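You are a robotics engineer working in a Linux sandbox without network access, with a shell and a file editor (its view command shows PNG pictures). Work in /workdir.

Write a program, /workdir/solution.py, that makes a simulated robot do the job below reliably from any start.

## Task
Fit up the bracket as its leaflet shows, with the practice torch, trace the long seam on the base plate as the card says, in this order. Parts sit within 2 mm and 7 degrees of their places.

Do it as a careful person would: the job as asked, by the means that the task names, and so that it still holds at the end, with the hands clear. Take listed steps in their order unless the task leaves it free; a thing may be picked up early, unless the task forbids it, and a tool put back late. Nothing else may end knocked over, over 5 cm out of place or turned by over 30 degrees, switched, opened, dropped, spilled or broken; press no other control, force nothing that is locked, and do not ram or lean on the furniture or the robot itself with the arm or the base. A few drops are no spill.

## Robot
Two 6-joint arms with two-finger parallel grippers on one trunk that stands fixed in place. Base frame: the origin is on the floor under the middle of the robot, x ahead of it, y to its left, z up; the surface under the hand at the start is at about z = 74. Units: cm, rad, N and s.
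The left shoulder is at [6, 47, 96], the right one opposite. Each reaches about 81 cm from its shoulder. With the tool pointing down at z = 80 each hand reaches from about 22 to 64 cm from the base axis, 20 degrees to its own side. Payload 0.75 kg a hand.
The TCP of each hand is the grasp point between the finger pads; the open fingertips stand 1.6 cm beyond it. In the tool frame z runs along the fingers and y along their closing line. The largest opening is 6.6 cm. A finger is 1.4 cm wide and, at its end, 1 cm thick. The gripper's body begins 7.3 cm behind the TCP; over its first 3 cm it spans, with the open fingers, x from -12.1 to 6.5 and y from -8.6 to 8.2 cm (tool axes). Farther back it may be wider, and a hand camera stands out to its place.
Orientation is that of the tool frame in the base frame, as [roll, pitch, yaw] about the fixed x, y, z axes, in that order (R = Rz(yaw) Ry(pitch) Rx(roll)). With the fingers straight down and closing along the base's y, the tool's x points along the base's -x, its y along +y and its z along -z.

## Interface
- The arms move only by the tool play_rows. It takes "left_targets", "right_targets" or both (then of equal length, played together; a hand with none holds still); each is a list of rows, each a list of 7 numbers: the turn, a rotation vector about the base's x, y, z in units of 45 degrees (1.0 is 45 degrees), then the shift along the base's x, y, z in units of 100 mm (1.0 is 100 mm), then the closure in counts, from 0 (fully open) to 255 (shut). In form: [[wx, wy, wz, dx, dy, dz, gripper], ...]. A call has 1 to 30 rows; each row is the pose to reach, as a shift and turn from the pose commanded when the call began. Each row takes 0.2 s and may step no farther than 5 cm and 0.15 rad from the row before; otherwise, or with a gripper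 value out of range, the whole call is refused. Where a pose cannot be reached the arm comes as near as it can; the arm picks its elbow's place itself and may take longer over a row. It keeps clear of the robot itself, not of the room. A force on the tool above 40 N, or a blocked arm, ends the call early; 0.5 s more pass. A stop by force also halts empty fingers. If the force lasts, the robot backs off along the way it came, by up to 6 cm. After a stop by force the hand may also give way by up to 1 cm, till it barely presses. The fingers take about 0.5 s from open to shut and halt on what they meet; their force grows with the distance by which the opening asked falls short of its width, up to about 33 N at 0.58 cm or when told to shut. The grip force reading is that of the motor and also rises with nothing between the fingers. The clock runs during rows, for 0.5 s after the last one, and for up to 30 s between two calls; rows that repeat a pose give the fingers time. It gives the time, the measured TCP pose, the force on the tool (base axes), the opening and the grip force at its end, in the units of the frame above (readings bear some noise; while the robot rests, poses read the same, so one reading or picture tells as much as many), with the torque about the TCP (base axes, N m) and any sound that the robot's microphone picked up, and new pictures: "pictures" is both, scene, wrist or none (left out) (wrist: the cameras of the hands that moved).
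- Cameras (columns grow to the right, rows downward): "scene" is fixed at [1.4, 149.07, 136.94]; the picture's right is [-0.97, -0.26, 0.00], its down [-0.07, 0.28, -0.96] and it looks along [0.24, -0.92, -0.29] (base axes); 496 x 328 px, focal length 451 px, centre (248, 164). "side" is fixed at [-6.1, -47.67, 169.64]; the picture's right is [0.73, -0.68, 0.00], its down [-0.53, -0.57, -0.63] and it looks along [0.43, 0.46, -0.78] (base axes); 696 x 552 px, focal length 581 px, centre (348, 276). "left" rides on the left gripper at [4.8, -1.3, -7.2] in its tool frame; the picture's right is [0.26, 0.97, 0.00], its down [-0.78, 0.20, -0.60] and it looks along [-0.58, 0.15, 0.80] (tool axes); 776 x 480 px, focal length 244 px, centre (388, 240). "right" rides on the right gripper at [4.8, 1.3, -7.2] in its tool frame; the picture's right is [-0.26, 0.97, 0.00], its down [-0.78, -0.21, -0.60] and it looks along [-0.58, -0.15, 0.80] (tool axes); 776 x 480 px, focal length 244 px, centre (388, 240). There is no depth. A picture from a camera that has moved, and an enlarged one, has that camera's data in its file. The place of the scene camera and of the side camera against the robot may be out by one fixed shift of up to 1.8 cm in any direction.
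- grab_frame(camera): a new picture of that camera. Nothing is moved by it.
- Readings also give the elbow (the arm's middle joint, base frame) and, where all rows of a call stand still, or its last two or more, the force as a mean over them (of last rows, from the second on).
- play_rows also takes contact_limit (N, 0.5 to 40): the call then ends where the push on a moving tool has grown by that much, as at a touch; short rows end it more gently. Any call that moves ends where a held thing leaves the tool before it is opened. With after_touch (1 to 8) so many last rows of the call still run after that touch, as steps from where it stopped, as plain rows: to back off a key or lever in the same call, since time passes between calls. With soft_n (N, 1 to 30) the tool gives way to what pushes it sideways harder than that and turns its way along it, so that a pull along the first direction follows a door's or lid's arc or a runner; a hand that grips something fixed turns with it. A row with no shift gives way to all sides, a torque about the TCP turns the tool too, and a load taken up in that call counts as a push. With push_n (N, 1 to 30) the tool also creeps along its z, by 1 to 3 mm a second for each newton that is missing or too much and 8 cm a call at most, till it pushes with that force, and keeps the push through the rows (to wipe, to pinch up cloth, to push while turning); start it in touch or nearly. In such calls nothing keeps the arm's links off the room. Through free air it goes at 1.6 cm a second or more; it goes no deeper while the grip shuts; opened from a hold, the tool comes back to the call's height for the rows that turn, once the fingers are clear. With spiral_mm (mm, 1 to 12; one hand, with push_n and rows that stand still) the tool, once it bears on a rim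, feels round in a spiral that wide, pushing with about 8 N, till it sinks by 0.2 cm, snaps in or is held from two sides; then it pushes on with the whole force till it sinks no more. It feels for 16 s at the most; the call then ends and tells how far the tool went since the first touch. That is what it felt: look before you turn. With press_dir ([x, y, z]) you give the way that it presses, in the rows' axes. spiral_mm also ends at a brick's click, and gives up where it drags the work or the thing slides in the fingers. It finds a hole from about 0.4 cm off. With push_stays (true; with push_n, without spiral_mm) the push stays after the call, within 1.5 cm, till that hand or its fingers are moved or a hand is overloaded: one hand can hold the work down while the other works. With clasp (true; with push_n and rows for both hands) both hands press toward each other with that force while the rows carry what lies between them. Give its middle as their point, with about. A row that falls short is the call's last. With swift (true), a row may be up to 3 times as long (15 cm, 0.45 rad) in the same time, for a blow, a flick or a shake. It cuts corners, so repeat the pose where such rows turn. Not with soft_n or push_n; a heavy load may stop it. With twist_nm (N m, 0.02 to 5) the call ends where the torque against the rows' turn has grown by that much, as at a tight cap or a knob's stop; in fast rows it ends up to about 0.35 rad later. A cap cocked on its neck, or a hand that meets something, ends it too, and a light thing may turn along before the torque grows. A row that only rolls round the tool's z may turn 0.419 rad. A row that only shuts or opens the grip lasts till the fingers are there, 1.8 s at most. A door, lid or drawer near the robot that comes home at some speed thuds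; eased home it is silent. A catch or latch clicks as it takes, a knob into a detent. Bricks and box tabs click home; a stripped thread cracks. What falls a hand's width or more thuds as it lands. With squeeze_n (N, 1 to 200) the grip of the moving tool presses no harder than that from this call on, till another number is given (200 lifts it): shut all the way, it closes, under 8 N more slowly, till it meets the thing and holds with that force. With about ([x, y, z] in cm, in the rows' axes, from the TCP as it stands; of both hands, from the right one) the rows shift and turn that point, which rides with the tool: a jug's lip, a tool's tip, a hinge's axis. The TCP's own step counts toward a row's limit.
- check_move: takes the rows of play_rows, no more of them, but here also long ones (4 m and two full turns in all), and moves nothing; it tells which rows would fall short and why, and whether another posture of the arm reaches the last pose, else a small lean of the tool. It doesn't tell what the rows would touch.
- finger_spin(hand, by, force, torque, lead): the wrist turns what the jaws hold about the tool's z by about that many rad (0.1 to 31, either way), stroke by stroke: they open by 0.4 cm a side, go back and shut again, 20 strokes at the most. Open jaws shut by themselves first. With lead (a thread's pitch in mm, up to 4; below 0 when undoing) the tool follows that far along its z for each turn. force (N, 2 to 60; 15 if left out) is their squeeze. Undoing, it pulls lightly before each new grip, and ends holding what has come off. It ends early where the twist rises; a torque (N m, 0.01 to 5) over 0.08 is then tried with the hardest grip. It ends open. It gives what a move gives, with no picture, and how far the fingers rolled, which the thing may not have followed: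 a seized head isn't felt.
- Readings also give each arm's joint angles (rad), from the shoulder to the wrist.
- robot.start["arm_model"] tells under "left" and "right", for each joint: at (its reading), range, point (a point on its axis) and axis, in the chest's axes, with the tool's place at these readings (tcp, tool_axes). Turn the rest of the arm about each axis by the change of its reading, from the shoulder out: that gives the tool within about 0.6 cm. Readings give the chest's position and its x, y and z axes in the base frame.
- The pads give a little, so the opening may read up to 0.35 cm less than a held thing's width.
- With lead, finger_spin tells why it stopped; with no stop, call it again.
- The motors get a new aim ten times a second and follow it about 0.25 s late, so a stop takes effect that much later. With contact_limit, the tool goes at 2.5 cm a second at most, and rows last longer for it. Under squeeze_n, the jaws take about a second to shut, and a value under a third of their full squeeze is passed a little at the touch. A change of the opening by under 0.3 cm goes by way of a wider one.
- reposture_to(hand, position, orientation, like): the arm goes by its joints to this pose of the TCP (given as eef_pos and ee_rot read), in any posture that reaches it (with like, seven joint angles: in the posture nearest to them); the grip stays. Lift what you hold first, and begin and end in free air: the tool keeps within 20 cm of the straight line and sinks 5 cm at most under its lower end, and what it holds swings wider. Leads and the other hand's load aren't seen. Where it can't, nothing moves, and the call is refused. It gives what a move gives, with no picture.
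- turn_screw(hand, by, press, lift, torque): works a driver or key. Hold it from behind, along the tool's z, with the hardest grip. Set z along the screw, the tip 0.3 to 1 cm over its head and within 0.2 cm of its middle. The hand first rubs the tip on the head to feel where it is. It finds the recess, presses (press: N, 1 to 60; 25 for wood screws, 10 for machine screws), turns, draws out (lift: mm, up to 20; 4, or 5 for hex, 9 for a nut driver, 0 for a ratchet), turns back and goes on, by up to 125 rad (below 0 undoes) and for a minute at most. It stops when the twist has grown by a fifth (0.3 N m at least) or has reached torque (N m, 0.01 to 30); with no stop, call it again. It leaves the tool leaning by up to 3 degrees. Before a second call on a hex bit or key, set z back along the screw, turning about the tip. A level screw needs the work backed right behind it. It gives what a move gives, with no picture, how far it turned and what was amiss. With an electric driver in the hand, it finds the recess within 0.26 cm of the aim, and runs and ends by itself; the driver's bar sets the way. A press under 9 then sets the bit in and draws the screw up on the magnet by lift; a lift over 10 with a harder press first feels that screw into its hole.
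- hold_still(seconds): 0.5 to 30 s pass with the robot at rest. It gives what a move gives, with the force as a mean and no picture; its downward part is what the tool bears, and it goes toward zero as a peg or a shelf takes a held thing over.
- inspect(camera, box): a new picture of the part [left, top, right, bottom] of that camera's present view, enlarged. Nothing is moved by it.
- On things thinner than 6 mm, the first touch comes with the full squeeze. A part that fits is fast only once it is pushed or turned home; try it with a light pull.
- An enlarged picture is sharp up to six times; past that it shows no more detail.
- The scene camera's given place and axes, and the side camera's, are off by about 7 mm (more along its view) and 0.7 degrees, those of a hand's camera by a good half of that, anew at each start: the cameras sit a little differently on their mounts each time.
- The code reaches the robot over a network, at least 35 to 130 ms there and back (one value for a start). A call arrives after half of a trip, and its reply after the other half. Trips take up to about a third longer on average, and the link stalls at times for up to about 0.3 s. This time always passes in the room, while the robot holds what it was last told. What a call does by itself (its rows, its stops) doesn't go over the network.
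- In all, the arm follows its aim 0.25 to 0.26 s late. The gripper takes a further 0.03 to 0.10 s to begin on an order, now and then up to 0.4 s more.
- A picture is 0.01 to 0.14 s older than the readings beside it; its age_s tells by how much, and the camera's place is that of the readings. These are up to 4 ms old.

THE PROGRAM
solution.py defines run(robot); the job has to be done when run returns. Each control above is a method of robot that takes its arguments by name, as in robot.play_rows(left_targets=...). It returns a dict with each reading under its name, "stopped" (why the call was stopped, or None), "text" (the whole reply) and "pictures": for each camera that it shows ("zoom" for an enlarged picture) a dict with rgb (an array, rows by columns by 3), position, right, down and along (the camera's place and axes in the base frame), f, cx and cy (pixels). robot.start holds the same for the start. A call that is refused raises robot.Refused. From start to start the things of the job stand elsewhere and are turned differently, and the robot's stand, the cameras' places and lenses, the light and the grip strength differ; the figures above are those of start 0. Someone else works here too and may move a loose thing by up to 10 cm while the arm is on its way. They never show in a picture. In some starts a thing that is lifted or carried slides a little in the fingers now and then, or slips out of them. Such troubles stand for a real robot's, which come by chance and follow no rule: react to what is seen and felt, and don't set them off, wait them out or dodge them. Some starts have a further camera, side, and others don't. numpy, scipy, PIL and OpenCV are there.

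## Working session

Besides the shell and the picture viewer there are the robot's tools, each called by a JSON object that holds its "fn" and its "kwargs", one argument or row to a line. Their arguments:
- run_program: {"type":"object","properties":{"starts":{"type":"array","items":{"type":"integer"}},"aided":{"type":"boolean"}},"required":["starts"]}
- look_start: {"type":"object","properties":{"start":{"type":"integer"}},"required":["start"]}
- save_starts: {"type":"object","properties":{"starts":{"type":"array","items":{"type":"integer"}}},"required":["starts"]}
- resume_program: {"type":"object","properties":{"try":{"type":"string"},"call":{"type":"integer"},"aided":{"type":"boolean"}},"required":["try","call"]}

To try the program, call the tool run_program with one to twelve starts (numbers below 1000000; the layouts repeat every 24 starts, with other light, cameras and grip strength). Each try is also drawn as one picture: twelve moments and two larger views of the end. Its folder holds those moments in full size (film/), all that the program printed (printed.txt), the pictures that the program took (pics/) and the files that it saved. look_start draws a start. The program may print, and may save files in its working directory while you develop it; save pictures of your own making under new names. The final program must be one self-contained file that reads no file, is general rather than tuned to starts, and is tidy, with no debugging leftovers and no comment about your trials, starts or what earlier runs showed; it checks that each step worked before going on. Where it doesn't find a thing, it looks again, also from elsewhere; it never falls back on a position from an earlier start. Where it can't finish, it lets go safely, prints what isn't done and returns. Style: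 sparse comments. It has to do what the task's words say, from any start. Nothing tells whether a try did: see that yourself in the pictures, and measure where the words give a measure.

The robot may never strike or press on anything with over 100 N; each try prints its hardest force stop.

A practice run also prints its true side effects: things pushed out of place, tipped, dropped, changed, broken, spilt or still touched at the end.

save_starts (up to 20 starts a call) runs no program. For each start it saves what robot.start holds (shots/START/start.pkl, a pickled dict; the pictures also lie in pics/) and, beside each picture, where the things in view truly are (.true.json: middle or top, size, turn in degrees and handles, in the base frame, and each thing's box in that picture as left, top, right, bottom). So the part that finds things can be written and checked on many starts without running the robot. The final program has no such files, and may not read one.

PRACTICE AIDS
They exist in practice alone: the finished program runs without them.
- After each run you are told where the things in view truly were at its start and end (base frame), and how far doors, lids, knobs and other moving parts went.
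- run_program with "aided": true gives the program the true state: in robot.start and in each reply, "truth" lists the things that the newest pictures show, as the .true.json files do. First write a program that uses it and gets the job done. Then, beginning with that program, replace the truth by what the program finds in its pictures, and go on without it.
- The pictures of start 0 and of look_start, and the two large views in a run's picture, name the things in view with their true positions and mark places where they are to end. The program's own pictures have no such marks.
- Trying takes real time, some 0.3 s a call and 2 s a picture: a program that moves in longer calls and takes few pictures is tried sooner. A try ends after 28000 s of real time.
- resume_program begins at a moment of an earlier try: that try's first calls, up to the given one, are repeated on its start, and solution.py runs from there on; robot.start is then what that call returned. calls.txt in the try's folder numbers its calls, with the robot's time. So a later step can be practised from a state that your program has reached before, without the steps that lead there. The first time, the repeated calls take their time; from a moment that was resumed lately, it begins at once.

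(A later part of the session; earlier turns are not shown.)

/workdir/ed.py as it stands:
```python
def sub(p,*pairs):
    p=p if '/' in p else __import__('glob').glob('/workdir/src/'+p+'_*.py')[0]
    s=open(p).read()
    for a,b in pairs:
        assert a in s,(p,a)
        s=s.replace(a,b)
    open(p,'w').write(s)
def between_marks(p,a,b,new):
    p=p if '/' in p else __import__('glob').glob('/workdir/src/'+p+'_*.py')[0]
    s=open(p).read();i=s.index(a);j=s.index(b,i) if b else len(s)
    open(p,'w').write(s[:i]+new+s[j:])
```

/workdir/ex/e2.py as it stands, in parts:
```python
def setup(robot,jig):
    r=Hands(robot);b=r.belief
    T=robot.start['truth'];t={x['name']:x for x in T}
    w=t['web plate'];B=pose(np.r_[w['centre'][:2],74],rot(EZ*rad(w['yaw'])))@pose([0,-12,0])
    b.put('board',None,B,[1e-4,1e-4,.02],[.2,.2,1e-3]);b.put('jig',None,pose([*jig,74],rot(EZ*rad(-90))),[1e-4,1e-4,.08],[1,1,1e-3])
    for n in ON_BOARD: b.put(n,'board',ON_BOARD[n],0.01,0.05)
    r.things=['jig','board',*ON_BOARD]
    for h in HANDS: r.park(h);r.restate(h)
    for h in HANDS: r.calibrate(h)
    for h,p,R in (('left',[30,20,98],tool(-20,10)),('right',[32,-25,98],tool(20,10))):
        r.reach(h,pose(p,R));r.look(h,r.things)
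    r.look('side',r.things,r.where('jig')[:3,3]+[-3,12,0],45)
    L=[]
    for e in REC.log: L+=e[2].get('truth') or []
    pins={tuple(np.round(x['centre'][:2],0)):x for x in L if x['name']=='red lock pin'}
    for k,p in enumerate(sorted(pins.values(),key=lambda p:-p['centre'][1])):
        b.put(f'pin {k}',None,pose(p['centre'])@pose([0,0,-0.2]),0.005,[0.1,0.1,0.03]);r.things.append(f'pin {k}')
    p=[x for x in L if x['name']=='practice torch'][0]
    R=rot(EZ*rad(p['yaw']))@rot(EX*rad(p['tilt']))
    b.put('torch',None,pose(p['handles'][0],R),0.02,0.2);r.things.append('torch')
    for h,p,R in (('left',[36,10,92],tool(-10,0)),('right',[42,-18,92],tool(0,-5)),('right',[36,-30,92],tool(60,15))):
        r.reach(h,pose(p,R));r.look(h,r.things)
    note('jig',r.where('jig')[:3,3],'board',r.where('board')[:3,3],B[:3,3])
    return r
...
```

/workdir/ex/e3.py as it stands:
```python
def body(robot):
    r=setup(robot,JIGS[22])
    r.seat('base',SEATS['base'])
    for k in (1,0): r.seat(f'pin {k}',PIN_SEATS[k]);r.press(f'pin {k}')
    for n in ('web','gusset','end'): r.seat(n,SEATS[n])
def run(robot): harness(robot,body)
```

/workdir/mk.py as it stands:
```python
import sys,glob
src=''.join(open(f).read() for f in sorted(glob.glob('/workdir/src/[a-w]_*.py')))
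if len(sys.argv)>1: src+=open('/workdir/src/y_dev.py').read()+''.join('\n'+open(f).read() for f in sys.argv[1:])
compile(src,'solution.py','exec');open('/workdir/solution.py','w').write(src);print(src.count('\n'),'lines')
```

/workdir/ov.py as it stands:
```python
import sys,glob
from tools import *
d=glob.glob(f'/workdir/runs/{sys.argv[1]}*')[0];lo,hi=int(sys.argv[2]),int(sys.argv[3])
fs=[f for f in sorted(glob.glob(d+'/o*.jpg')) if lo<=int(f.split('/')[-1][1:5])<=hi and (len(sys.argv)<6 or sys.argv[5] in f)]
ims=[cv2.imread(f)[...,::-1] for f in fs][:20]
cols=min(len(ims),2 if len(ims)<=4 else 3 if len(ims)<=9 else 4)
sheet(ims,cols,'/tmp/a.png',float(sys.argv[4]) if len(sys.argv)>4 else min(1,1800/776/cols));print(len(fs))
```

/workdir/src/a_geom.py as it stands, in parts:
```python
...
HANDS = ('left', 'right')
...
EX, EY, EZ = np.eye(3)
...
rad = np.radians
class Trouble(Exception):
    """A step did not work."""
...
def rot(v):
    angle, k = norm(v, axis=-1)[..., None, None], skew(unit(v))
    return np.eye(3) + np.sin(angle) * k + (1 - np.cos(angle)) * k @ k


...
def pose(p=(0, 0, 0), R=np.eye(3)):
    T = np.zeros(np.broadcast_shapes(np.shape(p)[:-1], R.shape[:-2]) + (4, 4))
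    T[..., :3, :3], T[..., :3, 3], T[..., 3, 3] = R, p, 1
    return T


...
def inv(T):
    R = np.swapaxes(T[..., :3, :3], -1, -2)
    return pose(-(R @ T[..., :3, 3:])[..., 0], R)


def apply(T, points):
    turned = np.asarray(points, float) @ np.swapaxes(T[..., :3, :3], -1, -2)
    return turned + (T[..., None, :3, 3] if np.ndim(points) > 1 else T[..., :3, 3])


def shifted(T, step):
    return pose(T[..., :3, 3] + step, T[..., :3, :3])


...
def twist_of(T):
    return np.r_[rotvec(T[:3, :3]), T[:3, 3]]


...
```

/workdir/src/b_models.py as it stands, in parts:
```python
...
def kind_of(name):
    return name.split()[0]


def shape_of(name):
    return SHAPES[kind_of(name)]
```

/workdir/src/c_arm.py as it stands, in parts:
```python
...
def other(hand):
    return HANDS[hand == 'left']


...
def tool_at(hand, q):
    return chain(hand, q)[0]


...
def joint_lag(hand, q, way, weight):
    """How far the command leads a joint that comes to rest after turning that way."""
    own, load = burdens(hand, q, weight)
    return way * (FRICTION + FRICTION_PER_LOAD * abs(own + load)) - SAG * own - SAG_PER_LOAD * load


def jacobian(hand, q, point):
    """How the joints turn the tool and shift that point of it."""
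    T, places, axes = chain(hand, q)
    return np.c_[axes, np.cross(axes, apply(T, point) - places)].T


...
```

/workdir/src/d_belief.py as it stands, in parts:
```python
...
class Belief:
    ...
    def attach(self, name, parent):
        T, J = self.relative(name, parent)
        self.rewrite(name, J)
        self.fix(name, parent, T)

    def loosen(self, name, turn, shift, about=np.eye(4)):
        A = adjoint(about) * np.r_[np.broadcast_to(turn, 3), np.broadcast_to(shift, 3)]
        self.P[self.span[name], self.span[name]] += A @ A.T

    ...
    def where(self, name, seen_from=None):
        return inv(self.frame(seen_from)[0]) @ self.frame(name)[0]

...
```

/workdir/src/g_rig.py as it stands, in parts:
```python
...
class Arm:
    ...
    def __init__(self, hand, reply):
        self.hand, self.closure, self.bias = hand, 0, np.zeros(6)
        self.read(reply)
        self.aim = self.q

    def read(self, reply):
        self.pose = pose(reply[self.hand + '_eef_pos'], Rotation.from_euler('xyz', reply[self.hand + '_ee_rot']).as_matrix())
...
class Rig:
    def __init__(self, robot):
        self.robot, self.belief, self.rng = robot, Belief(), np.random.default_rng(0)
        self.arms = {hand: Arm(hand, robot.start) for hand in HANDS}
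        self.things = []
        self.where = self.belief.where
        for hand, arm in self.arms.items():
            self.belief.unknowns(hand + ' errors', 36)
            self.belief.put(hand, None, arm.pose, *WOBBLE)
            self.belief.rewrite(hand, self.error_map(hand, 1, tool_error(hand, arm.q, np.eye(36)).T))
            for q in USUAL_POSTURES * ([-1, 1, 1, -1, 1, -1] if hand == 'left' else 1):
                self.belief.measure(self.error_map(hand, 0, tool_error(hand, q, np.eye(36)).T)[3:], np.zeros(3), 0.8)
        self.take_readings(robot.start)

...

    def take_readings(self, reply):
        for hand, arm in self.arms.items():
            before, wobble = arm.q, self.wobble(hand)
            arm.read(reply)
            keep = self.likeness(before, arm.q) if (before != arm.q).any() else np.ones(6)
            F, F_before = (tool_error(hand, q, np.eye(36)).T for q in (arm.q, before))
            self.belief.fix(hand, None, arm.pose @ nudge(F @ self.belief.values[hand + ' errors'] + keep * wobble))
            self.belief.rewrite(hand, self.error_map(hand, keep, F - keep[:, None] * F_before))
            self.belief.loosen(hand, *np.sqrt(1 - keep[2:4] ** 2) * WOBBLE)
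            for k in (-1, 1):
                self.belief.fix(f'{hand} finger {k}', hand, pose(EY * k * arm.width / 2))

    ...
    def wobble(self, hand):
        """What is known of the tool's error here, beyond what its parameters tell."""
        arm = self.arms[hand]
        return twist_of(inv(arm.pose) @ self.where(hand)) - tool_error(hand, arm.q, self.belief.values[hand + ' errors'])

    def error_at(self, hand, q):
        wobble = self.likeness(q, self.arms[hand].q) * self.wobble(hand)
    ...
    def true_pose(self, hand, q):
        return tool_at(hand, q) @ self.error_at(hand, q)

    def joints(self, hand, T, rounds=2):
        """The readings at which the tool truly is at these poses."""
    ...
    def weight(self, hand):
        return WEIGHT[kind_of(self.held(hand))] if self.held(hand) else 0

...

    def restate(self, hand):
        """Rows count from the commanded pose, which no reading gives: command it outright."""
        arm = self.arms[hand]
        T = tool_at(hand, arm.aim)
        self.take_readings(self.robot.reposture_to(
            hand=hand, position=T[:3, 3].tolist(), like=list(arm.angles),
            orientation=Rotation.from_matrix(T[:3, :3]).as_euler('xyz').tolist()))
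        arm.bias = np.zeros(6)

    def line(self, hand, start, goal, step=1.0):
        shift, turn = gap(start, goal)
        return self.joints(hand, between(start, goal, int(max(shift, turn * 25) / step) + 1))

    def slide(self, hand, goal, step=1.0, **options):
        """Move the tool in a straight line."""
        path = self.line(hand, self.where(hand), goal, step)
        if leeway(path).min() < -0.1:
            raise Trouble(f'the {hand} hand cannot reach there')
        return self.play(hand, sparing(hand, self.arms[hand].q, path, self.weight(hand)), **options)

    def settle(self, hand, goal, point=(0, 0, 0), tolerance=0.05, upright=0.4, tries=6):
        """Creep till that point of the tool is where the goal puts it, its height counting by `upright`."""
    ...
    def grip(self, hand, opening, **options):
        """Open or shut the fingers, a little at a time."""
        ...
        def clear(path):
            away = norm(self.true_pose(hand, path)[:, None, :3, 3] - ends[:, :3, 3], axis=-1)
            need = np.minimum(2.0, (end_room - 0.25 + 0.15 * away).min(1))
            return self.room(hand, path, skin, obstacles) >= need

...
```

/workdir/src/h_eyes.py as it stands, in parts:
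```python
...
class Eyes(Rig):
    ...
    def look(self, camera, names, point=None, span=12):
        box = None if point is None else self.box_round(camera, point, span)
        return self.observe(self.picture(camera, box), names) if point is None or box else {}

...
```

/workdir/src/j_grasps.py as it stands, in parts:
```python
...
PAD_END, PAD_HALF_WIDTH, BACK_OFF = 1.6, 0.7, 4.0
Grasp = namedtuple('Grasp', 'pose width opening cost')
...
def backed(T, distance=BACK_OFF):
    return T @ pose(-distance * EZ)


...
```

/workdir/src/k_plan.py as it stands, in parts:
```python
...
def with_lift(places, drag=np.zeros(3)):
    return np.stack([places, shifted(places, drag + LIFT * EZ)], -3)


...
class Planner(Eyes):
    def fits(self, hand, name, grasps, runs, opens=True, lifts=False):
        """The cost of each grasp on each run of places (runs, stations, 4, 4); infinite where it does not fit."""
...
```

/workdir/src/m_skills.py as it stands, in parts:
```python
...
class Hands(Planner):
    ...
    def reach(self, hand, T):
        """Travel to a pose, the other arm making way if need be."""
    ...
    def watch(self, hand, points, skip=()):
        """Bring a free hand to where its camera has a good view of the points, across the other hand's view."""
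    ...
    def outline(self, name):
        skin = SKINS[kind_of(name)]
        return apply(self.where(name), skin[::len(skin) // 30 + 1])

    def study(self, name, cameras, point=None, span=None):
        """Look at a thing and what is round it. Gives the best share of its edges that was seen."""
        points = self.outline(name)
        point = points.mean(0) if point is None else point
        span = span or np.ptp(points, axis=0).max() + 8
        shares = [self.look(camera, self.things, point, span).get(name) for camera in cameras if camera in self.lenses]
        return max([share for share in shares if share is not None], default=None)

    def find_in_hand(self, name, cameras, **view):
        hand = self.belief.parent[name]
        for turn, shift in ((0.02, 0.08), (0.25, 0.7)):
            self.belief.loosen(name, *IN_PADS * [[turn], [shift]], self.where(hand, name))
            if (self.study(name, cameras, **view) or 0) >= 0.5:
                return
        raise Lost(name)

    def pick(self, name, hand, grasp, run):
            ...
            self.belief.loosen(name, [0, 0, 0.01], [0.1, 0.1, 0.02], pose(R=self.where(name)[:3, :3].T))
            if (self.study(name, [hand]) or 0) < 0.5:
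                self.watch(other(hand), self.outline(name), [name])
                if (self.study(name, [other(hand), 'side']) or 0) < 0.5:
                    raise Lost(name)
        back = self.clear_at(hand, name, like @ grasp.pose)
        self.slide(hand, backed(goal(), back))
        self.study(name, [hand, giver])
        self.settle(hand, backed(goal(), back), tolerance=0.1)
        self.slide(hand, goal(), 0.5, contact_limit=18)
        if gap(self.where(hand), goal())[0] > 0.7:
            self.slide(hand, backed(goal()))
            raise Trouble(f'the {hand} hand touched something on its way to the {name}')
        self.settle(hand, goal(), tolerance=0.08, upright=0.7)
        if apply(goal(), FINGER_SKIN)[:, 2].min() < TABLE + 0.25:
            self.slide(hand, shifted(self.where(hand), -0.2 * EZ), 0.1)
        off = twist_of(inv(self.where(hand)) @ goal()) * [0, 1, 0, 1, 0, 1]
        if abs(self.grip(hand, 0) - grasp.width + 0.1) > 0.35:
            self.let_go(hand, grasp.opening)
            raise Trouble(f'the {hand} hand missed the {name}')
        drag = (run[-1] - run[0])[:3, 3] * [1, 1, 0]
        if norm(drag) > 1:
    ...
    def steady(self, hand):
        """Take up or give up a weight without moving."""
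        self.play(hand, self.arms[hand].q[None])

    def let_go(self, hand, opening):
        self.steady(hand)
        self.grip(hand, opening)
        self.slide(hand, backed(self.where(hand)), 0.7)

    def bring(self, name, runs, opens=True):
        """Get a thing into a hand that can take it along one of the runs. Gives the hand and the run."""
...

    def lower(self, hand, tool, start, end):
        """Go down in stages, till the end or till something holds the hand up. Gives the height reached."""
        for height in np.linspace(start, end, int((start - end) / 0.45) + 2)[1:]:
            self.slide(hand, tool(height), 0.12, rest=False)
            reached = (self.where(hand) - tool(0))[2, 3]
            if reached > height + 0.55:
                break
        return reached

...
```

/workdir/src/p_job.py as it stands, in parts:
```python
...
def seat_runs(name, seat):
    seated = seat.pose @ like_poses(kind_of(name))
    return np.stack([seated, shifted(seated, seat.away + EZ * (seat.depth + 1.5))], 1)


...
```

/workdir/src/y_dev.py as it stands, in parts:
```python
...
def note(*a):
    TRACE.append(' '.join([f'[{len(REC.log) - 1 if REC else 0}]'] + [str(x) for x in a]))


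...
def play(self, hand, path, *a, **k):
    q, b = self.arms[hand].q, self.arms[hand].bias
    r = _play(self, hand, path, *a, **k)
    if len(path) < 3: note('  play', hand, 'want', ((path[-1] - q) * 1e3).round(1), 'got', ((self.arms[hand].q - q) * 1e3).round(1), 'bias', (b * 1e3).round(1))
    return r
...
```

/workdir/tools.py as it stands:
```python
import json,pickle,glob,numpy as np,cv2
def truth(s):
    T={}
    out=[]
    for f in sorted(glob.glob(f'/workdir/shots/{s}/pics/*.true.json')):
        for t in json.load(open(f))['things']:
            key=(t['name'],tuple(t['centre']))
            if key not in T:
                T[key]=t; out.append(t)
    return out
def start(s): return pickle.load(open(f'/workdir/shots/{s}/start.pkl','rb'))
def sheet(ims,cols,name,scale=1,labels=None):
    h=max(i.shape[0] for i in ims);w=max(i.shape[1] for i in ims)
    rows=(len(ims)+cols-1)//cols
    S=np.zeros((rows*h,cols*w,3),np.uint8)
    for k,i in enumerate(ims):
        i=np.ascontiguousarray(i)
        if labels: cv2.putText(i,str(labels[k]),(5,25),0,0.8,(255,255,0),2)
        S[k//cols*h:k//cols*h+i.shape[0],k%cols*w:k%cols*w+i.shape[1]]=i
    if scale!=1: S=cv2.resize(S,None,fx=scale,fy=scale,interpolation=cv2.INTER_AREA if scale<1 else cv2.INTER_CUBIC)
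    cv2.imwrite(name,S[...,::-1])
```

{"fn": "run_program", "kwargs": {
  "starts": [22],
  "aided": true
}}

```text
start 22: the program ran to its end; ended at 472 s after 268 calls; force stops 2, the hardest at 41 N; side effects: br web is still touched; picture: runs/020_start22/film.png
truly, at the start (base frame, cm): base plate middle [32.3, 12.1, 76.7], turned -96.0 degrees; web plate middle [53.6, 9.8, 77.9], turned -96.0 degrees; small gusset middle [43.6, 14.1, 77.5], turned -6.0 degrees; end plate middle [43.3, 7.7, 78.2], turned -6.0 degrees; red lock pin middle [47.9, 3.8, 77.4], turned 18.0 degrees; red lock pin middle [62.3, 17.7, 76.2], turned -176.0 degrees; practice torch middle [36.4, -21.9, 75.5], turned 152.0 degrees; cream parts board middle [41.7, 11.0, 75.7], turned -96.0 degrees; torch run card middle [70.7, -40.8, 87.3], turned -90.0 degrees
truly, at the end (base frame, cm): base plate middle [51.6, -19.0, 77.1], turned -90.0 degrees; web plate middle [39.8, -4.0, 89.2], turned -31.0 degrees; small gusset middle [43.6, 14.1, 77.5], turned -6.0 degrees; end plate middle [43.4, 7.7, 78.2], turned -6.0 degrees; red lock pin middle [51.6, -28.7, 77.6], turned 28.0 degrees; red lock pin middle [51.6, -9.3, 77.6], turned -171.0 degrees; practice torch middle [36.4, -21.9, 75.5], turned 152.0 degrees; cream parts board middle [41.7, 11.0, 75.7], turned -96.0 degrees; leaflet middle [77.8, 1.7, 87.3], turned -93.0 degrees
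truly, parts that move: teal mailer left inner wall turns from 90 (shut) to 0 (open) degrees: -0 at the start, -0 to -0 on the way, -0 at the end; teal mailer left back ear turns from 90 (shut) to 0 (open) degrees: 0 at the start, 0 to 0 on the way, 0 at the end
~^^^^^^^^^^^^
  File "solution.py", line 1496, in seat
    hand, run = self.bring(name, lambda: self.where(seat.parent) @ seat_runs(name, seat))
                ~~~~~~~~~~^^^^^^^^^^^^^^^^^^^^^^^^^^^^^^^^^^^^^^^^^^^^^^^^^^^^^^^^^^^^^^^
  File "solution.py", line 1471, in bring
    self.pick(name, step.hand, step.grasp, [self.where(name)])
    ~~~~~~~~~^^^^^^^^^^^^^^^^^^^^^^^^^^^^^^^^^^^^^^^^^^^^^^^^^
  File "solution.py", line 1424, in pick
    raise Trouble(f'the {hand} hand touched something on its way to the {name}')
<run_path>.Trouble: the right hand touched something on its way to the web
```

```bash
cd /workdir; grep -v " see \|  play\|travel" runs/020*/trace.txt | sed -n '22,215p' | cut -c1-160
```

```text
[61] slide right miss [ 0.09 -0.01  0.21] F[-1.   0.5 -5.5]  
[65] settle right left 0.039 
[65] over [ 0.01 -0.   -0.    0.02 -0.01  1.11] [ 0.   -0.03  1.11]
[66] slide right miss [-0.08 -0.06  0.  ] F[-4. -1. -4.]  
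[67] slide right miss [-0.06 -0.02 -0.05] F[-4.9 -2.1 -4.2]  
[68] slide right miss [0.03 0.02 0.1 ] F[-5.3 -2.5 -2.8]  
[69] slide right miss [0.05 0.04 0.46] F[-9.6 -4.9  4.5]  
[72] down -0.037530823868891616 [-0.03  0.06 -0.03] [0.03 0.06 0.05] [-9.6 -4.9  4.5]
[74] grip right 7.4 -> 6.41 F[0.3 1.2 0. ] 
[75] slide right miss [-0.   -0.07 -0.38] F[-1.1 -0.1 -1.3]  
[78] seated [-0.    0.   -0.   -0.03  0.05 -0.02]
[78] plan pin 1 1.9 pick right w1.8 c1.5 z[-0.71  0.   -0.71] p[0.78 0.   2.28] (1.8s)
[79] grip right 3.4 -> 3.39 F[-0.9 -1.1 -0.8] 
[83] slide right miss [-0.05 -0.09 -0.22] F[ 0.   0.4 -0.5]  
[86] settle right left 0.071 
[87] slide right miss [-0.19  0.06 -0.1 ] F[ 0.6  0.8 -1.1]  
[88] settle right left 0.067 
[89] grip right 0.0 -> 1.61 F[ 1.2  0.9 -0.2] 
[90] slide right miss [ 0.1  -0.08 -0.12] F[-1.  -0.6 -1.3]  
[91] plan pin 1 0.0 finish right w1.6 cinf z[-0.7  -0.   -0.71] p[0.74 0.   2.33] 
[94] watch left dist 38 
[99] slide right miss [0.05 0.05 0.05] F[-1.  -0.9  0.1]  
[100] slide right miss [-0.01 -0.02 -0.04] F[ 1.8  0.3 -0.8]  
[104] settle right left 0.018 
[104] over [ 0.    0.    0.    0.   -0.01  2.32] [ 0.   -0.    2.29]
[105] slide right miss [-0.   -0.01  0.05] F[-2.2 -0.5  1.8]  
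[106] slide right miss [0.02 0.03 0.17] F[-1.5 -0.4  1.4]  
[107] slide right miss [-0.02  0.01  0.21] F[-4.3 -0.5  5.1]  
[108] slide right miss [-0.07  0.    0.16] F[-3.3 -2.1  4.5]  
[109] slide right miss [-0.05  0.01  0.36] F[-6.6 -3.3  7.5]  
[110] slide right miss [-0.04 -0.    0.47] F[-6.9 -4.1  8.8]  
[111] SOUND heard: snap
[111] slide right miss [-0.04 -0.02  0.54] F[-8.9 -3.1 10.1]  
[114] down 0.04235192542721222 [ 0.02 -0.05  0.08] [0.03 0.06 0.08] [-8.9 -3.1 10.1]
[116] grip right 3.2 -> 3.22 F[-1.7  0.3 -0.2] 
[117] slide right miss [0.1  0.07 0.06] F[ 0.1  0.7 -0.2]  
[120] seated [-0.01  0.    0.    0.   -0.07  0.07]
[121] grip right 0.0 -> 0.01 F[ 1.6  0.2 -0.6] 
[125] slide right miss [-0.02 -0.03  0.1 ] F[ 1.9 -0.1 -0.9]  
[127] settle right left 0.084 
[128] slide right miss [ 0.01 -0.01  0.06] F[-4.1 -1.5  2.2]  
[129] push 4 [ 0.04 -0.03 -0.06] [-1.4 -0.7 16.6]
[130] push 8 [ 0.03 -0.04 -0.06] [-0.4 -0.7 17.5]
[131] push 12 [ 0.03 -0.04 -0.07] [-4.  -1.5 20.4]
[132] push 16 [ 0.04 -0.04 -0.08] [-2.4 -1.6 30.1]
[133] push 20 [ 0.05 -0.05 -0.09] [-4.  -1.5 33.6]
[134] push 24 [ 0.05 -0.04 -0.1 ] [-7.2 -3.  36.3]
[135] STOP stopped in row 4 (right hand): the force on the tool passed its limit at 41 N (the readings are from after the stop); the commanded pose is now the m
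[135] push 28 [-0.   -0.05 -0.06] [-5.2 -1.5 16.6]
[137] slide right miss [0.33 0.22 0.99] F[-1.4 -0.3 -0.4]  
[138] pressed [ 9.69 -0.05  0.25]
[138] plan pin 0 3.7 pick left w1.8 c1.5 z[-0.71  0.   -0.71] p[0.78 0.   2.28] 
[139] grip left 3.4 -> 3.38 F[-0.1  2.1  0. ] 
[143] slide left miss [-0.08 -0.02 -0.09] F[-1.2  0.  -0.3]  
[146] settle left left 0.018 
[147] slide left miss [-0.06 -0.09  0.  ] F[ 0.4 -1.2 -0.4]  
[149] settle left left 0.077 
[150] grip left 0.0 -> 1.66 F[ 2.7 -0.6  0. ] 
[151] slide left miss [-0.06 -0.1  -0.05] F[ 1.6 -1.  -0.9]  
[152] plan pin 0 1.8 finish left w1.7 cinf z[-0.72  0.   -0.69] p[0.78 0.01 2.21] 
[156] watch right dist 18 
[161] slide left miss [ 0.04  0.08 -0.06] F[-1.3  0.9 -0.7]  
[162] slide left miss [-0.03  0.04 -0.06] F[-3.7  4.5 -0.4]  
[165] settle left left 0.047 
[165] over [ 0.    0.   -0.   -0.04 -0.08  2.23] [-0.04 -0.03  2.23]
[166] slide left miss [ 0.06 -0.04  0.06] F[-2.2  2.7  1.7]  
[167] slide left miss [ 0.14 -0.15  0.54] F[-2.1  2.   5.1]  
[168] slide left miss [ 0.18 -0.17  0.92] F[-8.   9.8  7.3]  
[171] down 1.993777784183763 [0.17 0.16 1.99] [0.17 0.16 1.99] [-8.   9.8  7.3]
[172] slide left miss [-0.13  0.03 -0.42] F[ 5.  -5.6 -1.1]  
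[173] slide left miss [-0.04 -0.06  0.18] F[ 0.4 -0.1 -0.7]  
[180] settle left left 0.101 
[180] over [ 0.01  0.   -0.   -0.05  0.04  2.35] [-0.05  0.06  2.37]
[181] slide left miss [ 0.02 -0.09  0.22] F[-3.3  4.   2.2]  
[182] slide left miss [ 0.08 -0.04  0.39] F[-6.1  7.5  7.1]  
[183] slide left miss [ 0.19 -0.19  0.8 ] F[-5.7  8.   5.5]  
[186] down 1.8699460720050922 [0.16 0.13 1.9 ] [0.21 0.18 1.93] [-5.7  8.   5.5]
[187] slide left miss [ 0.03 -0.04 -0.07] F[-0.4 -0.1 -1.8]  
[188] slide left miss [-0.08 -0.03 -0.03] F[ 0.8 -0.6 -1.3]  
[195] settle left left 0.094 
[195] over [-0.01 -0.   -0.    0.04 -0.11  2.33] [ 0.04 -0.07  2.32]
[196] slide left miss [-0.1  -0.08  0.06] F[-2.1  3.5  4.4]  
[197] slide left miss [-0.05 -0.02  0.04] F[-2.6  3.8  4.1]  
[198] slide left miss [ 0.02 -0.04  0.41] F[-6.2  8.4  5.1]  
[199] slide left miss [ 0.04 -0.08  0.33] F[-5.5  6.3  3.6]  
[200] slide left miss [ 0.04 -0.11  0.46] F[-5.3  6.3  5. ]  
[201] slide left miss [ 0.11 -0.17  0.79] F[-7.8  9.5  8.5]  
[204] down 0.6859696347888331 [0.11 0.04 0.68] [0.2  0.12 0.73] [-7.8  9.5  8.5]
[206] grip left 3.2 -> 3.23 F[ 0.9 -1.9 -1.4] 
[207] slide left miss [-0.12  0.09 -0.18] F[-2.7  3.  -0.5]  
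[210] seated [ 0.  0. -0.  0. -0.  0.]
[211] grip right 0.0 -> 0.01 F[ 0.  -0.4 -0.2] 
[217] slide right miss [ 0.38 -0.22  0.46] F[-3.1 -4.5 -1.4]  
[224] settle right left 0.477 
[225] slide right miss [ 0.29 -0.07  0.4 ] F[0.8 0.9 0.9]  
[226] push 4 [ 0.11 -0.19 -0.15] [-2.5 -0.3  4.8]
[227] push 8 [ 0.11 -0.12 -0.25] [-0.1  1.7  9.3]
[228] SOUND heard: snap
[228] push 12 [-0.03 -0.2  -0.77] [-0.4  2.  11.1]
[229] push 16 [-0.03 -0.2  -0.78] [ 1.9  3.4 16.1]
[230] push 20 [-0.03 -0.19 -0.8 ] [ 1.8  2.2 21.9]
[231] push 24 [-0.03 -0.18 -0.81] [ 2.7  3.8 28.2]
[232] push 28 [-0.01 -0.18 -0.84] [ 5.2  6.3 36.2]
[233] STOP stopped in row 4 (right hand): the force on the tool passed its limit at 41 N (the readings are from after the stop); the commanded pose is now the m
[233] push 32 [-0.01 -0.14 -0.79] [ 0.  -0.4  4.6]
[235] slide right miss [0.24 0.27 0.88] F[2.1 2.9 0.6]  
[236] pressed [-9.74  0.04  0.27]
[236] plan web 5.8 pick left w0.5 c1.7 z[ 0.71  0.   -0.71] p[-2.58  0.    5.48] (2.1s)
[237] grip left 2.1 -> 2.04 F[-0.5 -0.2 -0.6] 
[241] slide left miss [ 0.14  0.01 -0.17] F[ 4.1 -1.6 -0.5]  
[243] settle left left 0.056 
[244] slide left miss [-0.   -0.09  0.12] F[ 0.   0.1 -1.1]  
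[245] settle left left 0.034 
[246] grip left 0.0 -> 0.47 F[-0.5 -0.4 -1.3] 
[247] slide left miss [ 0.15 -0.01  0.42] F[ 1.2  0.  -4. ]  
[248] plan web 3.4 pass right w0.5 c1.4 z[-0.5   0.   -0.87] p[1.31 0.   5.17] (2.1s)
[253] grip right 2.1 -> 2.13 F[-0.5  0.  -0.4] 
[258] slide right miss [0.38 0.29 1.91] F[-3.2 -3.8 -1.7]  
[266] settle right left 0.838 
[267] slide right miss [0.27 0.47 1.82] F[-2.4 -3.2  0.6]  
[268] slide right miss [0.2  0.62 1.57] F[4.  3.5 2.3]  
[268] Traceback (most recent call last):
  File "solution.py", line 1655, in harness
    body(REC)
    ~~~~^^^^^
  File "solution.py", line 1737, in body
    for n in ('web','gusset','end'): r.seat(n,SEATS[n])
                                     ~~~~~~^^^^^^^^^^^^
  File "solution.py", line 1496, in seat
    hand, run = self.bring(name, lambda: self.where(seat.parent) @ seat_runs(name, seat))
                ~~~~~~~~~~^^^^^^^^^^^^^^^^^^^^^^^^^^^^^^^^^^^^^^^^^^^^^^^^^^^^^^^^^^^^^^^
  File "solution.py", line 1471, in bring
    self.pick(name, step.hand, step.grasp, [self.where(name)])
    ~~~~~~~~~^^^^^^^^^^^^^^^^^^^^^^^^^^^^^^^^^^^^^^^^^^^^^^^^^
  File "solution.py", line 1424, in pick
    raise Trouble(f'the {hand} hand touched something on its way to the {name}')
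<run_path>.Trouble: the right hand touched something on its way to the web

[268] cpu 44
```

```bash
cd /workdir; grep " see " runs/020*/trace.txt | awk -F'[][]' '$2>=156 && $2<=210' | cut -c1-200; python3 ov.py 020 162 171 0.75
```

```text
[157] see left x1.0 jig:0.76/0.20 board:0.92/0.17 base:0.87/0.20 pin 0:0.81/0.01 pin 1:0.90/0.24
[158] see left x1.7 jig:0.80/0.01 base:0.86/0.01 pin 0:0.84/0.03 pin 1:0.83/0.04
[159] see right x2.5 jig:0.76/0.04 board:0.84/0.13 base:0.76/0.04 web:0.84/0.13 end:0.89/0.12 pin 0:0.74/0.04
[160] see side x6.0 jig:0.86/0.03 base:0.94/0.03 torch:0.36/0.02
[163] see left x1.7 jig:0.79/0.05 board:0.87/0.05 base:0.87/0.05 pin 0:0.80/0.03 pin 1:0.74/0.06
[164] see right x2.5 jig:0.73/0.02 board:0.80/0.02 base:0.80/0.01 web:0.75/0.02 end:0.92/0.02 pin 0:0.82/0.05
[165] see side x6.0 jig:0.82/0.01 base:0.91/0.01 torch:0.44/0.01
[169] see left x1.7 jig:0.80/0.02 base:0.88/0.02 pin 0:0.79/0.03 pin 1:0.78/0.02
[170] see right x2.5 jig:0.72/0.03 board:0.79/0.04 base:0.79/0.03 web:0.90/0.04 end:0.94/0.04 pin 0:0.84/0.06
[171] see side x6.0 jig:0.82/0.00 base:0.91/0.00 torch:0.45/0.00
[174] see left x1.7 jig:0.80/0.11 base:0.88/0.10 pin 0:0.78/0.03 pin 1:0.85/0.14
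[175] see right x2.5 jig:0.73/0.01 board:0.81/0.04 base:0.80/0.01 web:0.76/0.03 end:0.94/0.03 pin 0:0.83/0.04
[176] see side x6.0 jig:0.81/0.00 base:0.91/0.00 torch:0.45/0.00
[184] see left x1.7 jig:0.80/0.05 base:0.88/0.04 pin 0:0.74/0.03 pin 1:0.82/0.05
[185] see right x2.5 jig:0.73/0.01 board:0.80/0.03 base:0.81/0.01 web:0.88/0.03 end:0.96/0.02 pin 0:0.84/0.11
[186] see side x6.0 jig:0.82/0.00 base:0.91/0.00 torch:0.44/0.00
[189] see left x1.7 jig:0.78/0.02 base:0.88/0.01 pin 0:0.78/0.01 pin 1:0.79/0.03
[190] see right x2.5 jig:0.73/0.01 board:0.81/0.04 base:0.80/0.01 web:0.86/0.04 end:0.94/0.04 pin 0:0.81/0.03
[191] see side x6.0 jig:0.82/0.00 base:0.91/0.00 torch:0.46/0.00
[202] see left x1.7 jig:0.80/0.03 base:0.87/0.03 pin 0:0.77/0.12 pin 1:0.77/0.02
[203] see right x2.5 jig:0.74/0.03 board:0.78/0.03 base:0.84/0.03 end:0.97/0.03 pin 0:0.70/0.26
[204] see side x6.0 jig:0.82/0.00 base:0.93/0.00 torch:0.42/0.00
[208] see left x2.2 jig:0.75/0.08 board:0.94/0.10 base:0.86/0.07 pin 0:0.46/0.08 pin 1:0.75/0.07
[209] see right x2.5 jig:0.74/0.02 board:0.76/0.03 base:0.87/0.02 web:0.85/0.03 end:0.95/0.03 pin 0:0.44/0.02
[210] see side x6.0 jig:0.83/0.00 base:0.94/0.00 torch:0.42/0.00
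6
```

View /tmp/a.png

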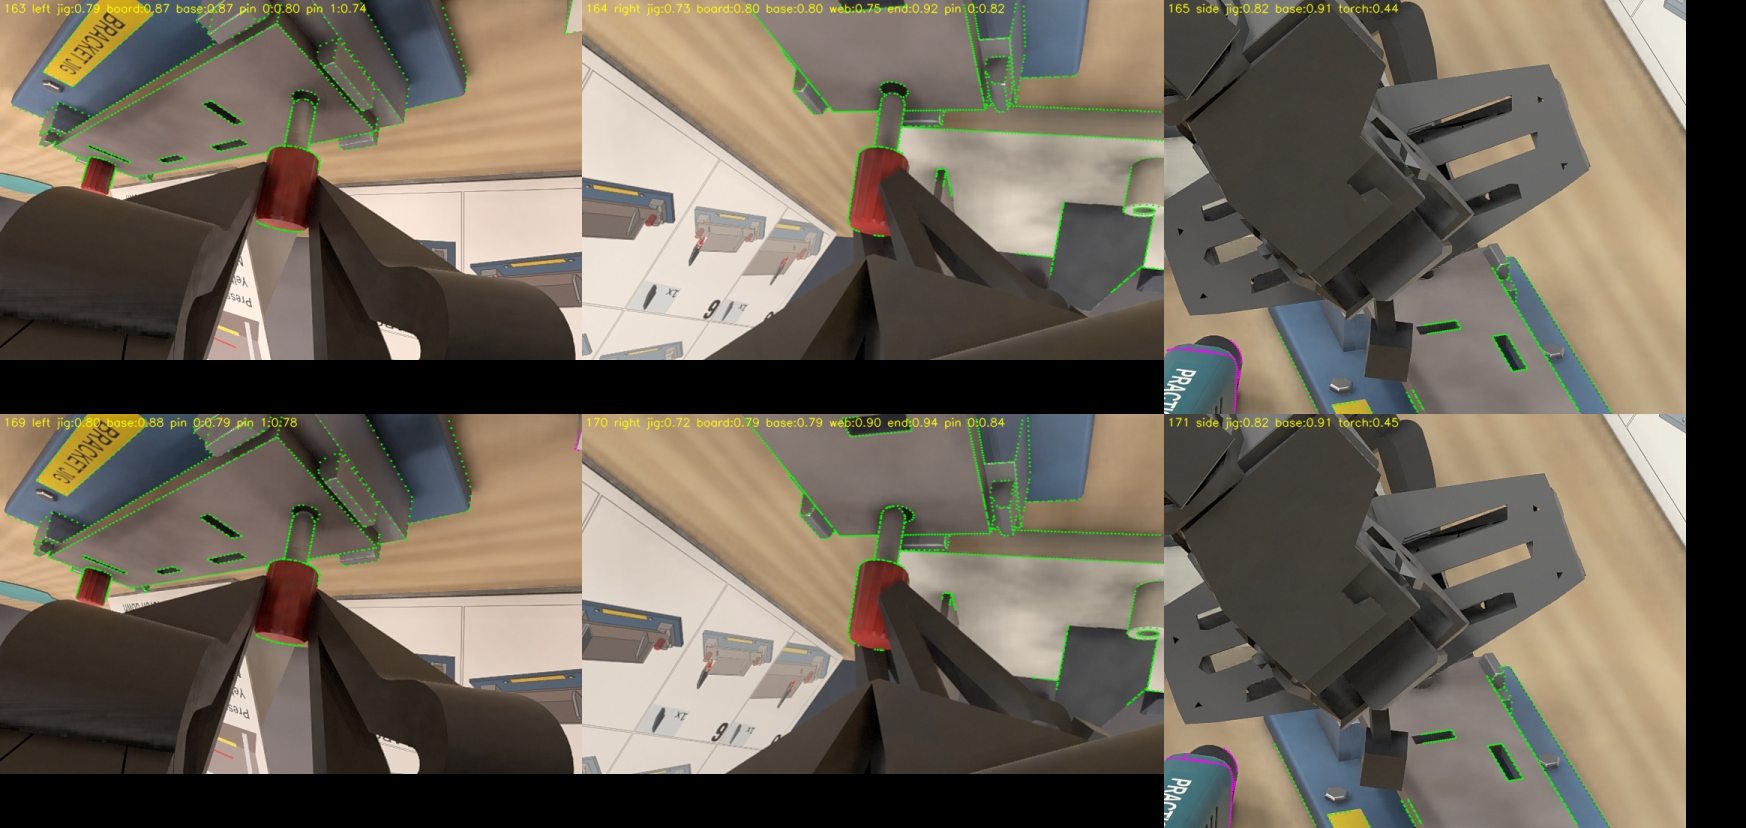

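```bash
cd /workdir; python3 - <<'E'
from ed import *
sub('g',("self.hand, self.closure, self.bias = hand, 0, np.zeros(6)","self.hand, self.closure, self.bias, self.sure = hand, 0, np.zeros(6), False"),
("""        else:
            self.aim = self.q
""","""        else:
            self.aim, self.sure = self.q, False
"""),
("        self.things = []\n","        self.things, self.heard = [], []\n"),
("    def take_readings(self, reply):\n","    def take_readings(self, reply):\n        self.heard += [line for line in reply['text'].splitlines() if line.startswith('heard')]\n"),
("""        arm = self.arms[hand]
        aims = arm.aims_for""","""        arm = self.arms[hand]
        if not arm.sure:
            self.restate(hand)
        aims = arm.aims_for"""))
between_marks('g','    def restate','    def line(','''    def restate(self, hand):
        """Rows count from the commanded pose, which no reading gives: command it outright, where the robot lets it."""
        arm = self.arms[hand]
        aim = arm.q + joint_lag(hand, arm.q, 0, self.weight(hand))
        T = tool_at(hand, aim)
        try:
            self.take_readings(self.robot.reposture_to(
                hand=hand, position=T[:3, 3].tolist(), like=list(arm.angles),
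                orientation=Rotation.from_matrix(T[:3, :3]).as_euler('xyz').tolist()))
        except self.robot.Refused:
            return
        arm.aim, arm.bias, arm.sure = aim, np.zeros(6), True

''')
between_marks('m','    def lower(self','','''    def lower(self, hand, tool, rim, foot):
        """Lower a held thing into its opening, till something holds it up. The shoulder alone, which cannot drift, takes it past the rim."""
        arm, entry = self.arms[hand], self.joints(hand, tool(rim - 0.05))
        down = np.eye(6)[1] / -jacobian(hand, entry, foot)[5, 1]
        self.settle(hand, self.true_pose(hand, entry - 0.3 * down), foot, 0.05, 0.3)
        note('over', (self.where(hand) - tool(rim))[:3, 3])
        drop = apply(self.where(hand), foot)[2] - apply(tool(rim - 0.25), foot)[2]
        self.play(hand, np.linspace(arm.q, arm.q + drop * down, 6)[1:], rest=False)
        for height in np.linspace(rim - 0.25, -0.5, int(rim / 0.45) + 2)[1:]:
            self.slide(hand, tool(height), 0.12, rest=False)
            if (self.where(hand) - tool(height))[2, 3] > 0.55:
                break

    def bear_down(self, hand):
        """Press harder and harder till a click is heard."""
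        touch = self.where(hand)
        for push in (4, 8, 12, 15, 18, 21):
            if self.clicked() or self.arms[hand].force[2] > 28:
                break
            self.play(hand, self.line(hand, touch, shifted(touch, -0.15 * EZ), 0.05), False, push)
            note('push', push, (self.where(hand) - touch)[:3, 3], self.arms[hand].force)

    def clicked(self):
        return any('snap' in sound or 'click' in sound for sound in self.heard)

    def seat(self, name, seat):
        hand, run = self.bring(name, lambda: self.where(seat.parent) @ seat_runs(name, seat))
        seated, cameras = inv(self.where(seat.parent)) @ run[0], [hand, other(hand), 'side']
        is_pin, corners = kind_of(name) == 'pin', shape_of(name).corners

        def tool(height, away=0.0):
            return self.where(seat.parent) @ shifted(seated, height * EZ + away * seat.away) @ self.where(hand, name)

        self.reach(hand, tool(seat.depth + 2.5, 1.5))
        self.watch(other(hand), apply(run[0] @ inv(self.where(name)), self.outline(name)), [name])
        self.look(hand, self.things)
        self.find_in_hand(name, cameras)
        self.slide(hand, tool(seat.depth + 0.9, 0.4), 0.6, rest=False)
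        self.heard.clear()
        for attempt in range(5):
            self.slide(hand, tool(seat.depth + 0.35), 0.2)
            self.find_in_hand(name, cameras[:2])
            self.lower(hand, tool, seat.depth, apply(self.where(name, hand), -seat.depth * EZ * (name != 'base')))
            if is_pin and (self.where(hand) - tool(0))[2, 3] < 1.0:
                self.bear_down(hand)
            self.find_in_hand(name, cameras[:2])
            heights = apply(self.where(name, seat.parent) - seated, corners)[:, 2]
            note('down', apply(self.where(name, seat.parent) - seated, corners).mean(0), heights.max(), self.arms[hand].force)
            if heights.max() < (1.0 if is_pin else 0.25):
                break
            self.slide(hand, shifted(self.where(hand), EZ * (seat.depth + 0.6 - heights.min())), 0.3)
        else:
            raise Trouble(f'the {name} does not go in')
        self.belief.attach(name, seat.parent)
        self.let_go(hand, self.arms[hand].width + 1.6)
        self.belief.loosen(name, 0.06, 0.12)
        self.study(name, cameras[:2])
        note('seated', twist_of(inv(seated) @ self.where(name, seat.parent)))
        if is_pin and not self.clicked():
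            self.press(name)

    def press(self, name):
        """Press a pin home with shut fingertips."""
        tilts = [rot(EZ * yaw) @ rot(EY * tilt) @ rot(EX * np.pi) for yaw in rad(np.arange(0, 360, 20)) for tilt in rad([-35, -20, 0, 20, 35])]
        tools = np.array([pose(R=R) @ pose([0.6 * np.sign(R[2, 0].round(2)), 0, -PAD_END]) for R in tilts])

        def top():
            return pose(apply(self.where(name), 2.4 * EZ))

        costs = np.array([self.fits(hand, name, Grasp(tools, *np.zeros((3, len(tools)))), with_lift(top()[None]))[0] for hand in HANDS])
        h, j = np.unravel_index((costs + 2 * tools[:, 2, 2]).argmin(), costs.shape)
        hand = HANDS[h]

        def goal(height):
            return shifted(top() @ tools[j], height * EZ)

        self.grip(hand, 0)
        self.reach(hand, goal(3))
        self.look(hand, self.things)
        self.slide(hand, goal(0.8))
        self.study(name, [hand])
        self.settle(hand, goal(0.5), [0, 0, PAD_END], 0.12)
        self.slide(hand, goal(-0.1), 0.15, rest=False)
        self.bear_down(hand)
        self.steady(hand)
        self.slide(hand, goal(3))
        self.belief.loosen(name, 0.05, [0.05, 0.05, 0.4])
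        self.study(name, [hand])
        note('pressed', self.where(name, 'base')[:3, 3])
''')
sub('m',("self.settle(hand, backed(goal(), back), tolerance=0.1)","self.settle(hand, backed(goal(), back), tolerance=0.15)"),("tolerance=0.08, upright=0.7","tolerance=0.1, upright=0.7"))
sub('/workdir/ex/e2.py',(";r.restate(h)",""))
sub('/workdir/ex/e3.py',(";r.press(f'pin {k}')",""))
sub('/workdir/src/y_dev.py',("if len(path) < 3: note","if 0: note"))
E
python3 mk.py ex/e2.py ex/e3.py
```

```text
1759 lines
```

{"fn": "run_program", "kwargs": {
  "starts": [22],
  "aided": true
}}

```text
start 22: the program ran to its end; ended at 653 s after 328 calls; force stops 0; side effects: none; picture: runs/021_start22/film.png
truly, at the start (base frame, cm): base plate middle [32.3, 12.1, 76.7], turned -96.0 degrees; web plate middle [53.6, 9.8, 77.9], turned -96.0 degrees; small gusset middle [43.6, 14.1, 77.5], turned -6.0 degrees; end plate middle [43.3, 7.7, 78.2], turned -6.0 degrees; red lock pin middle [47.9, 3.8, 77.4], turned 18.0 degrees; red lock pin middle [62.3, 17.7, 76.2], turned -176.0 degrees; practice torch middle [36.4, -21.9, 75.5], turned 152.0 degrees; cream parts board middle [41.7, 11.0, 75.7], turned -96.0 degrees; torch run card middle [70.7, -40.8, 87.3], turned -90.0 degrees
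truly, at the end (base frame, cm): base plate middle [51.7, -19.0, 77.1], turned -90.0 degrees; web plate middle [53.3, -18.5, 80.1], turned -90.0 degrees; small gusset middle [51.1, -13.1, 79.7], turned 0.0 degrees; end plate middle [51.7, -26.1, 80.4], turned 0.0 degrees; red lock pin middle [51.6, -28.7, 77.6], turned 29.0 degrees; red lock pin middle [51.6, -9.3, 77.6], turned -169.0 degrees; practice torch middle [36.4, -21.9, 75.5], turned 152.0 degrees; cream parts board middle [41.7, 11.0, 75.7], turned -96.0 degrees; torch run card middle [70.7, -40.8, 87.3], turned -90.0 degrees; leaflet middle [77.8, 1.7, 87.3], turned -93.0 degrees; teal mailer left inner wall middle [38.6, -68.4, 74.1], turned to -0.0 degrees (shut 90.0, open 0.0); teal mailer left wall top middle [38.6, -71.5, 74.1], turned to -0.0 degrees (shut 90.0, open 0.0)
truly, parts that move: teal mailer left inner wall turns from 90 (shut) to 0 (open) degrees: -0 at the start, -0 to -0 on the way, -0 at the end; teal mailer left back ear turns from 90 (shut) to 0 (open) degrees: 0 at the start, 0 to 0 on the way, 0 at the end; teal mailer left wall top turns from 90 (shut) to 0 (open) degrees: -0 at the start, -0 to -0 on the way, -0 at the end
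```

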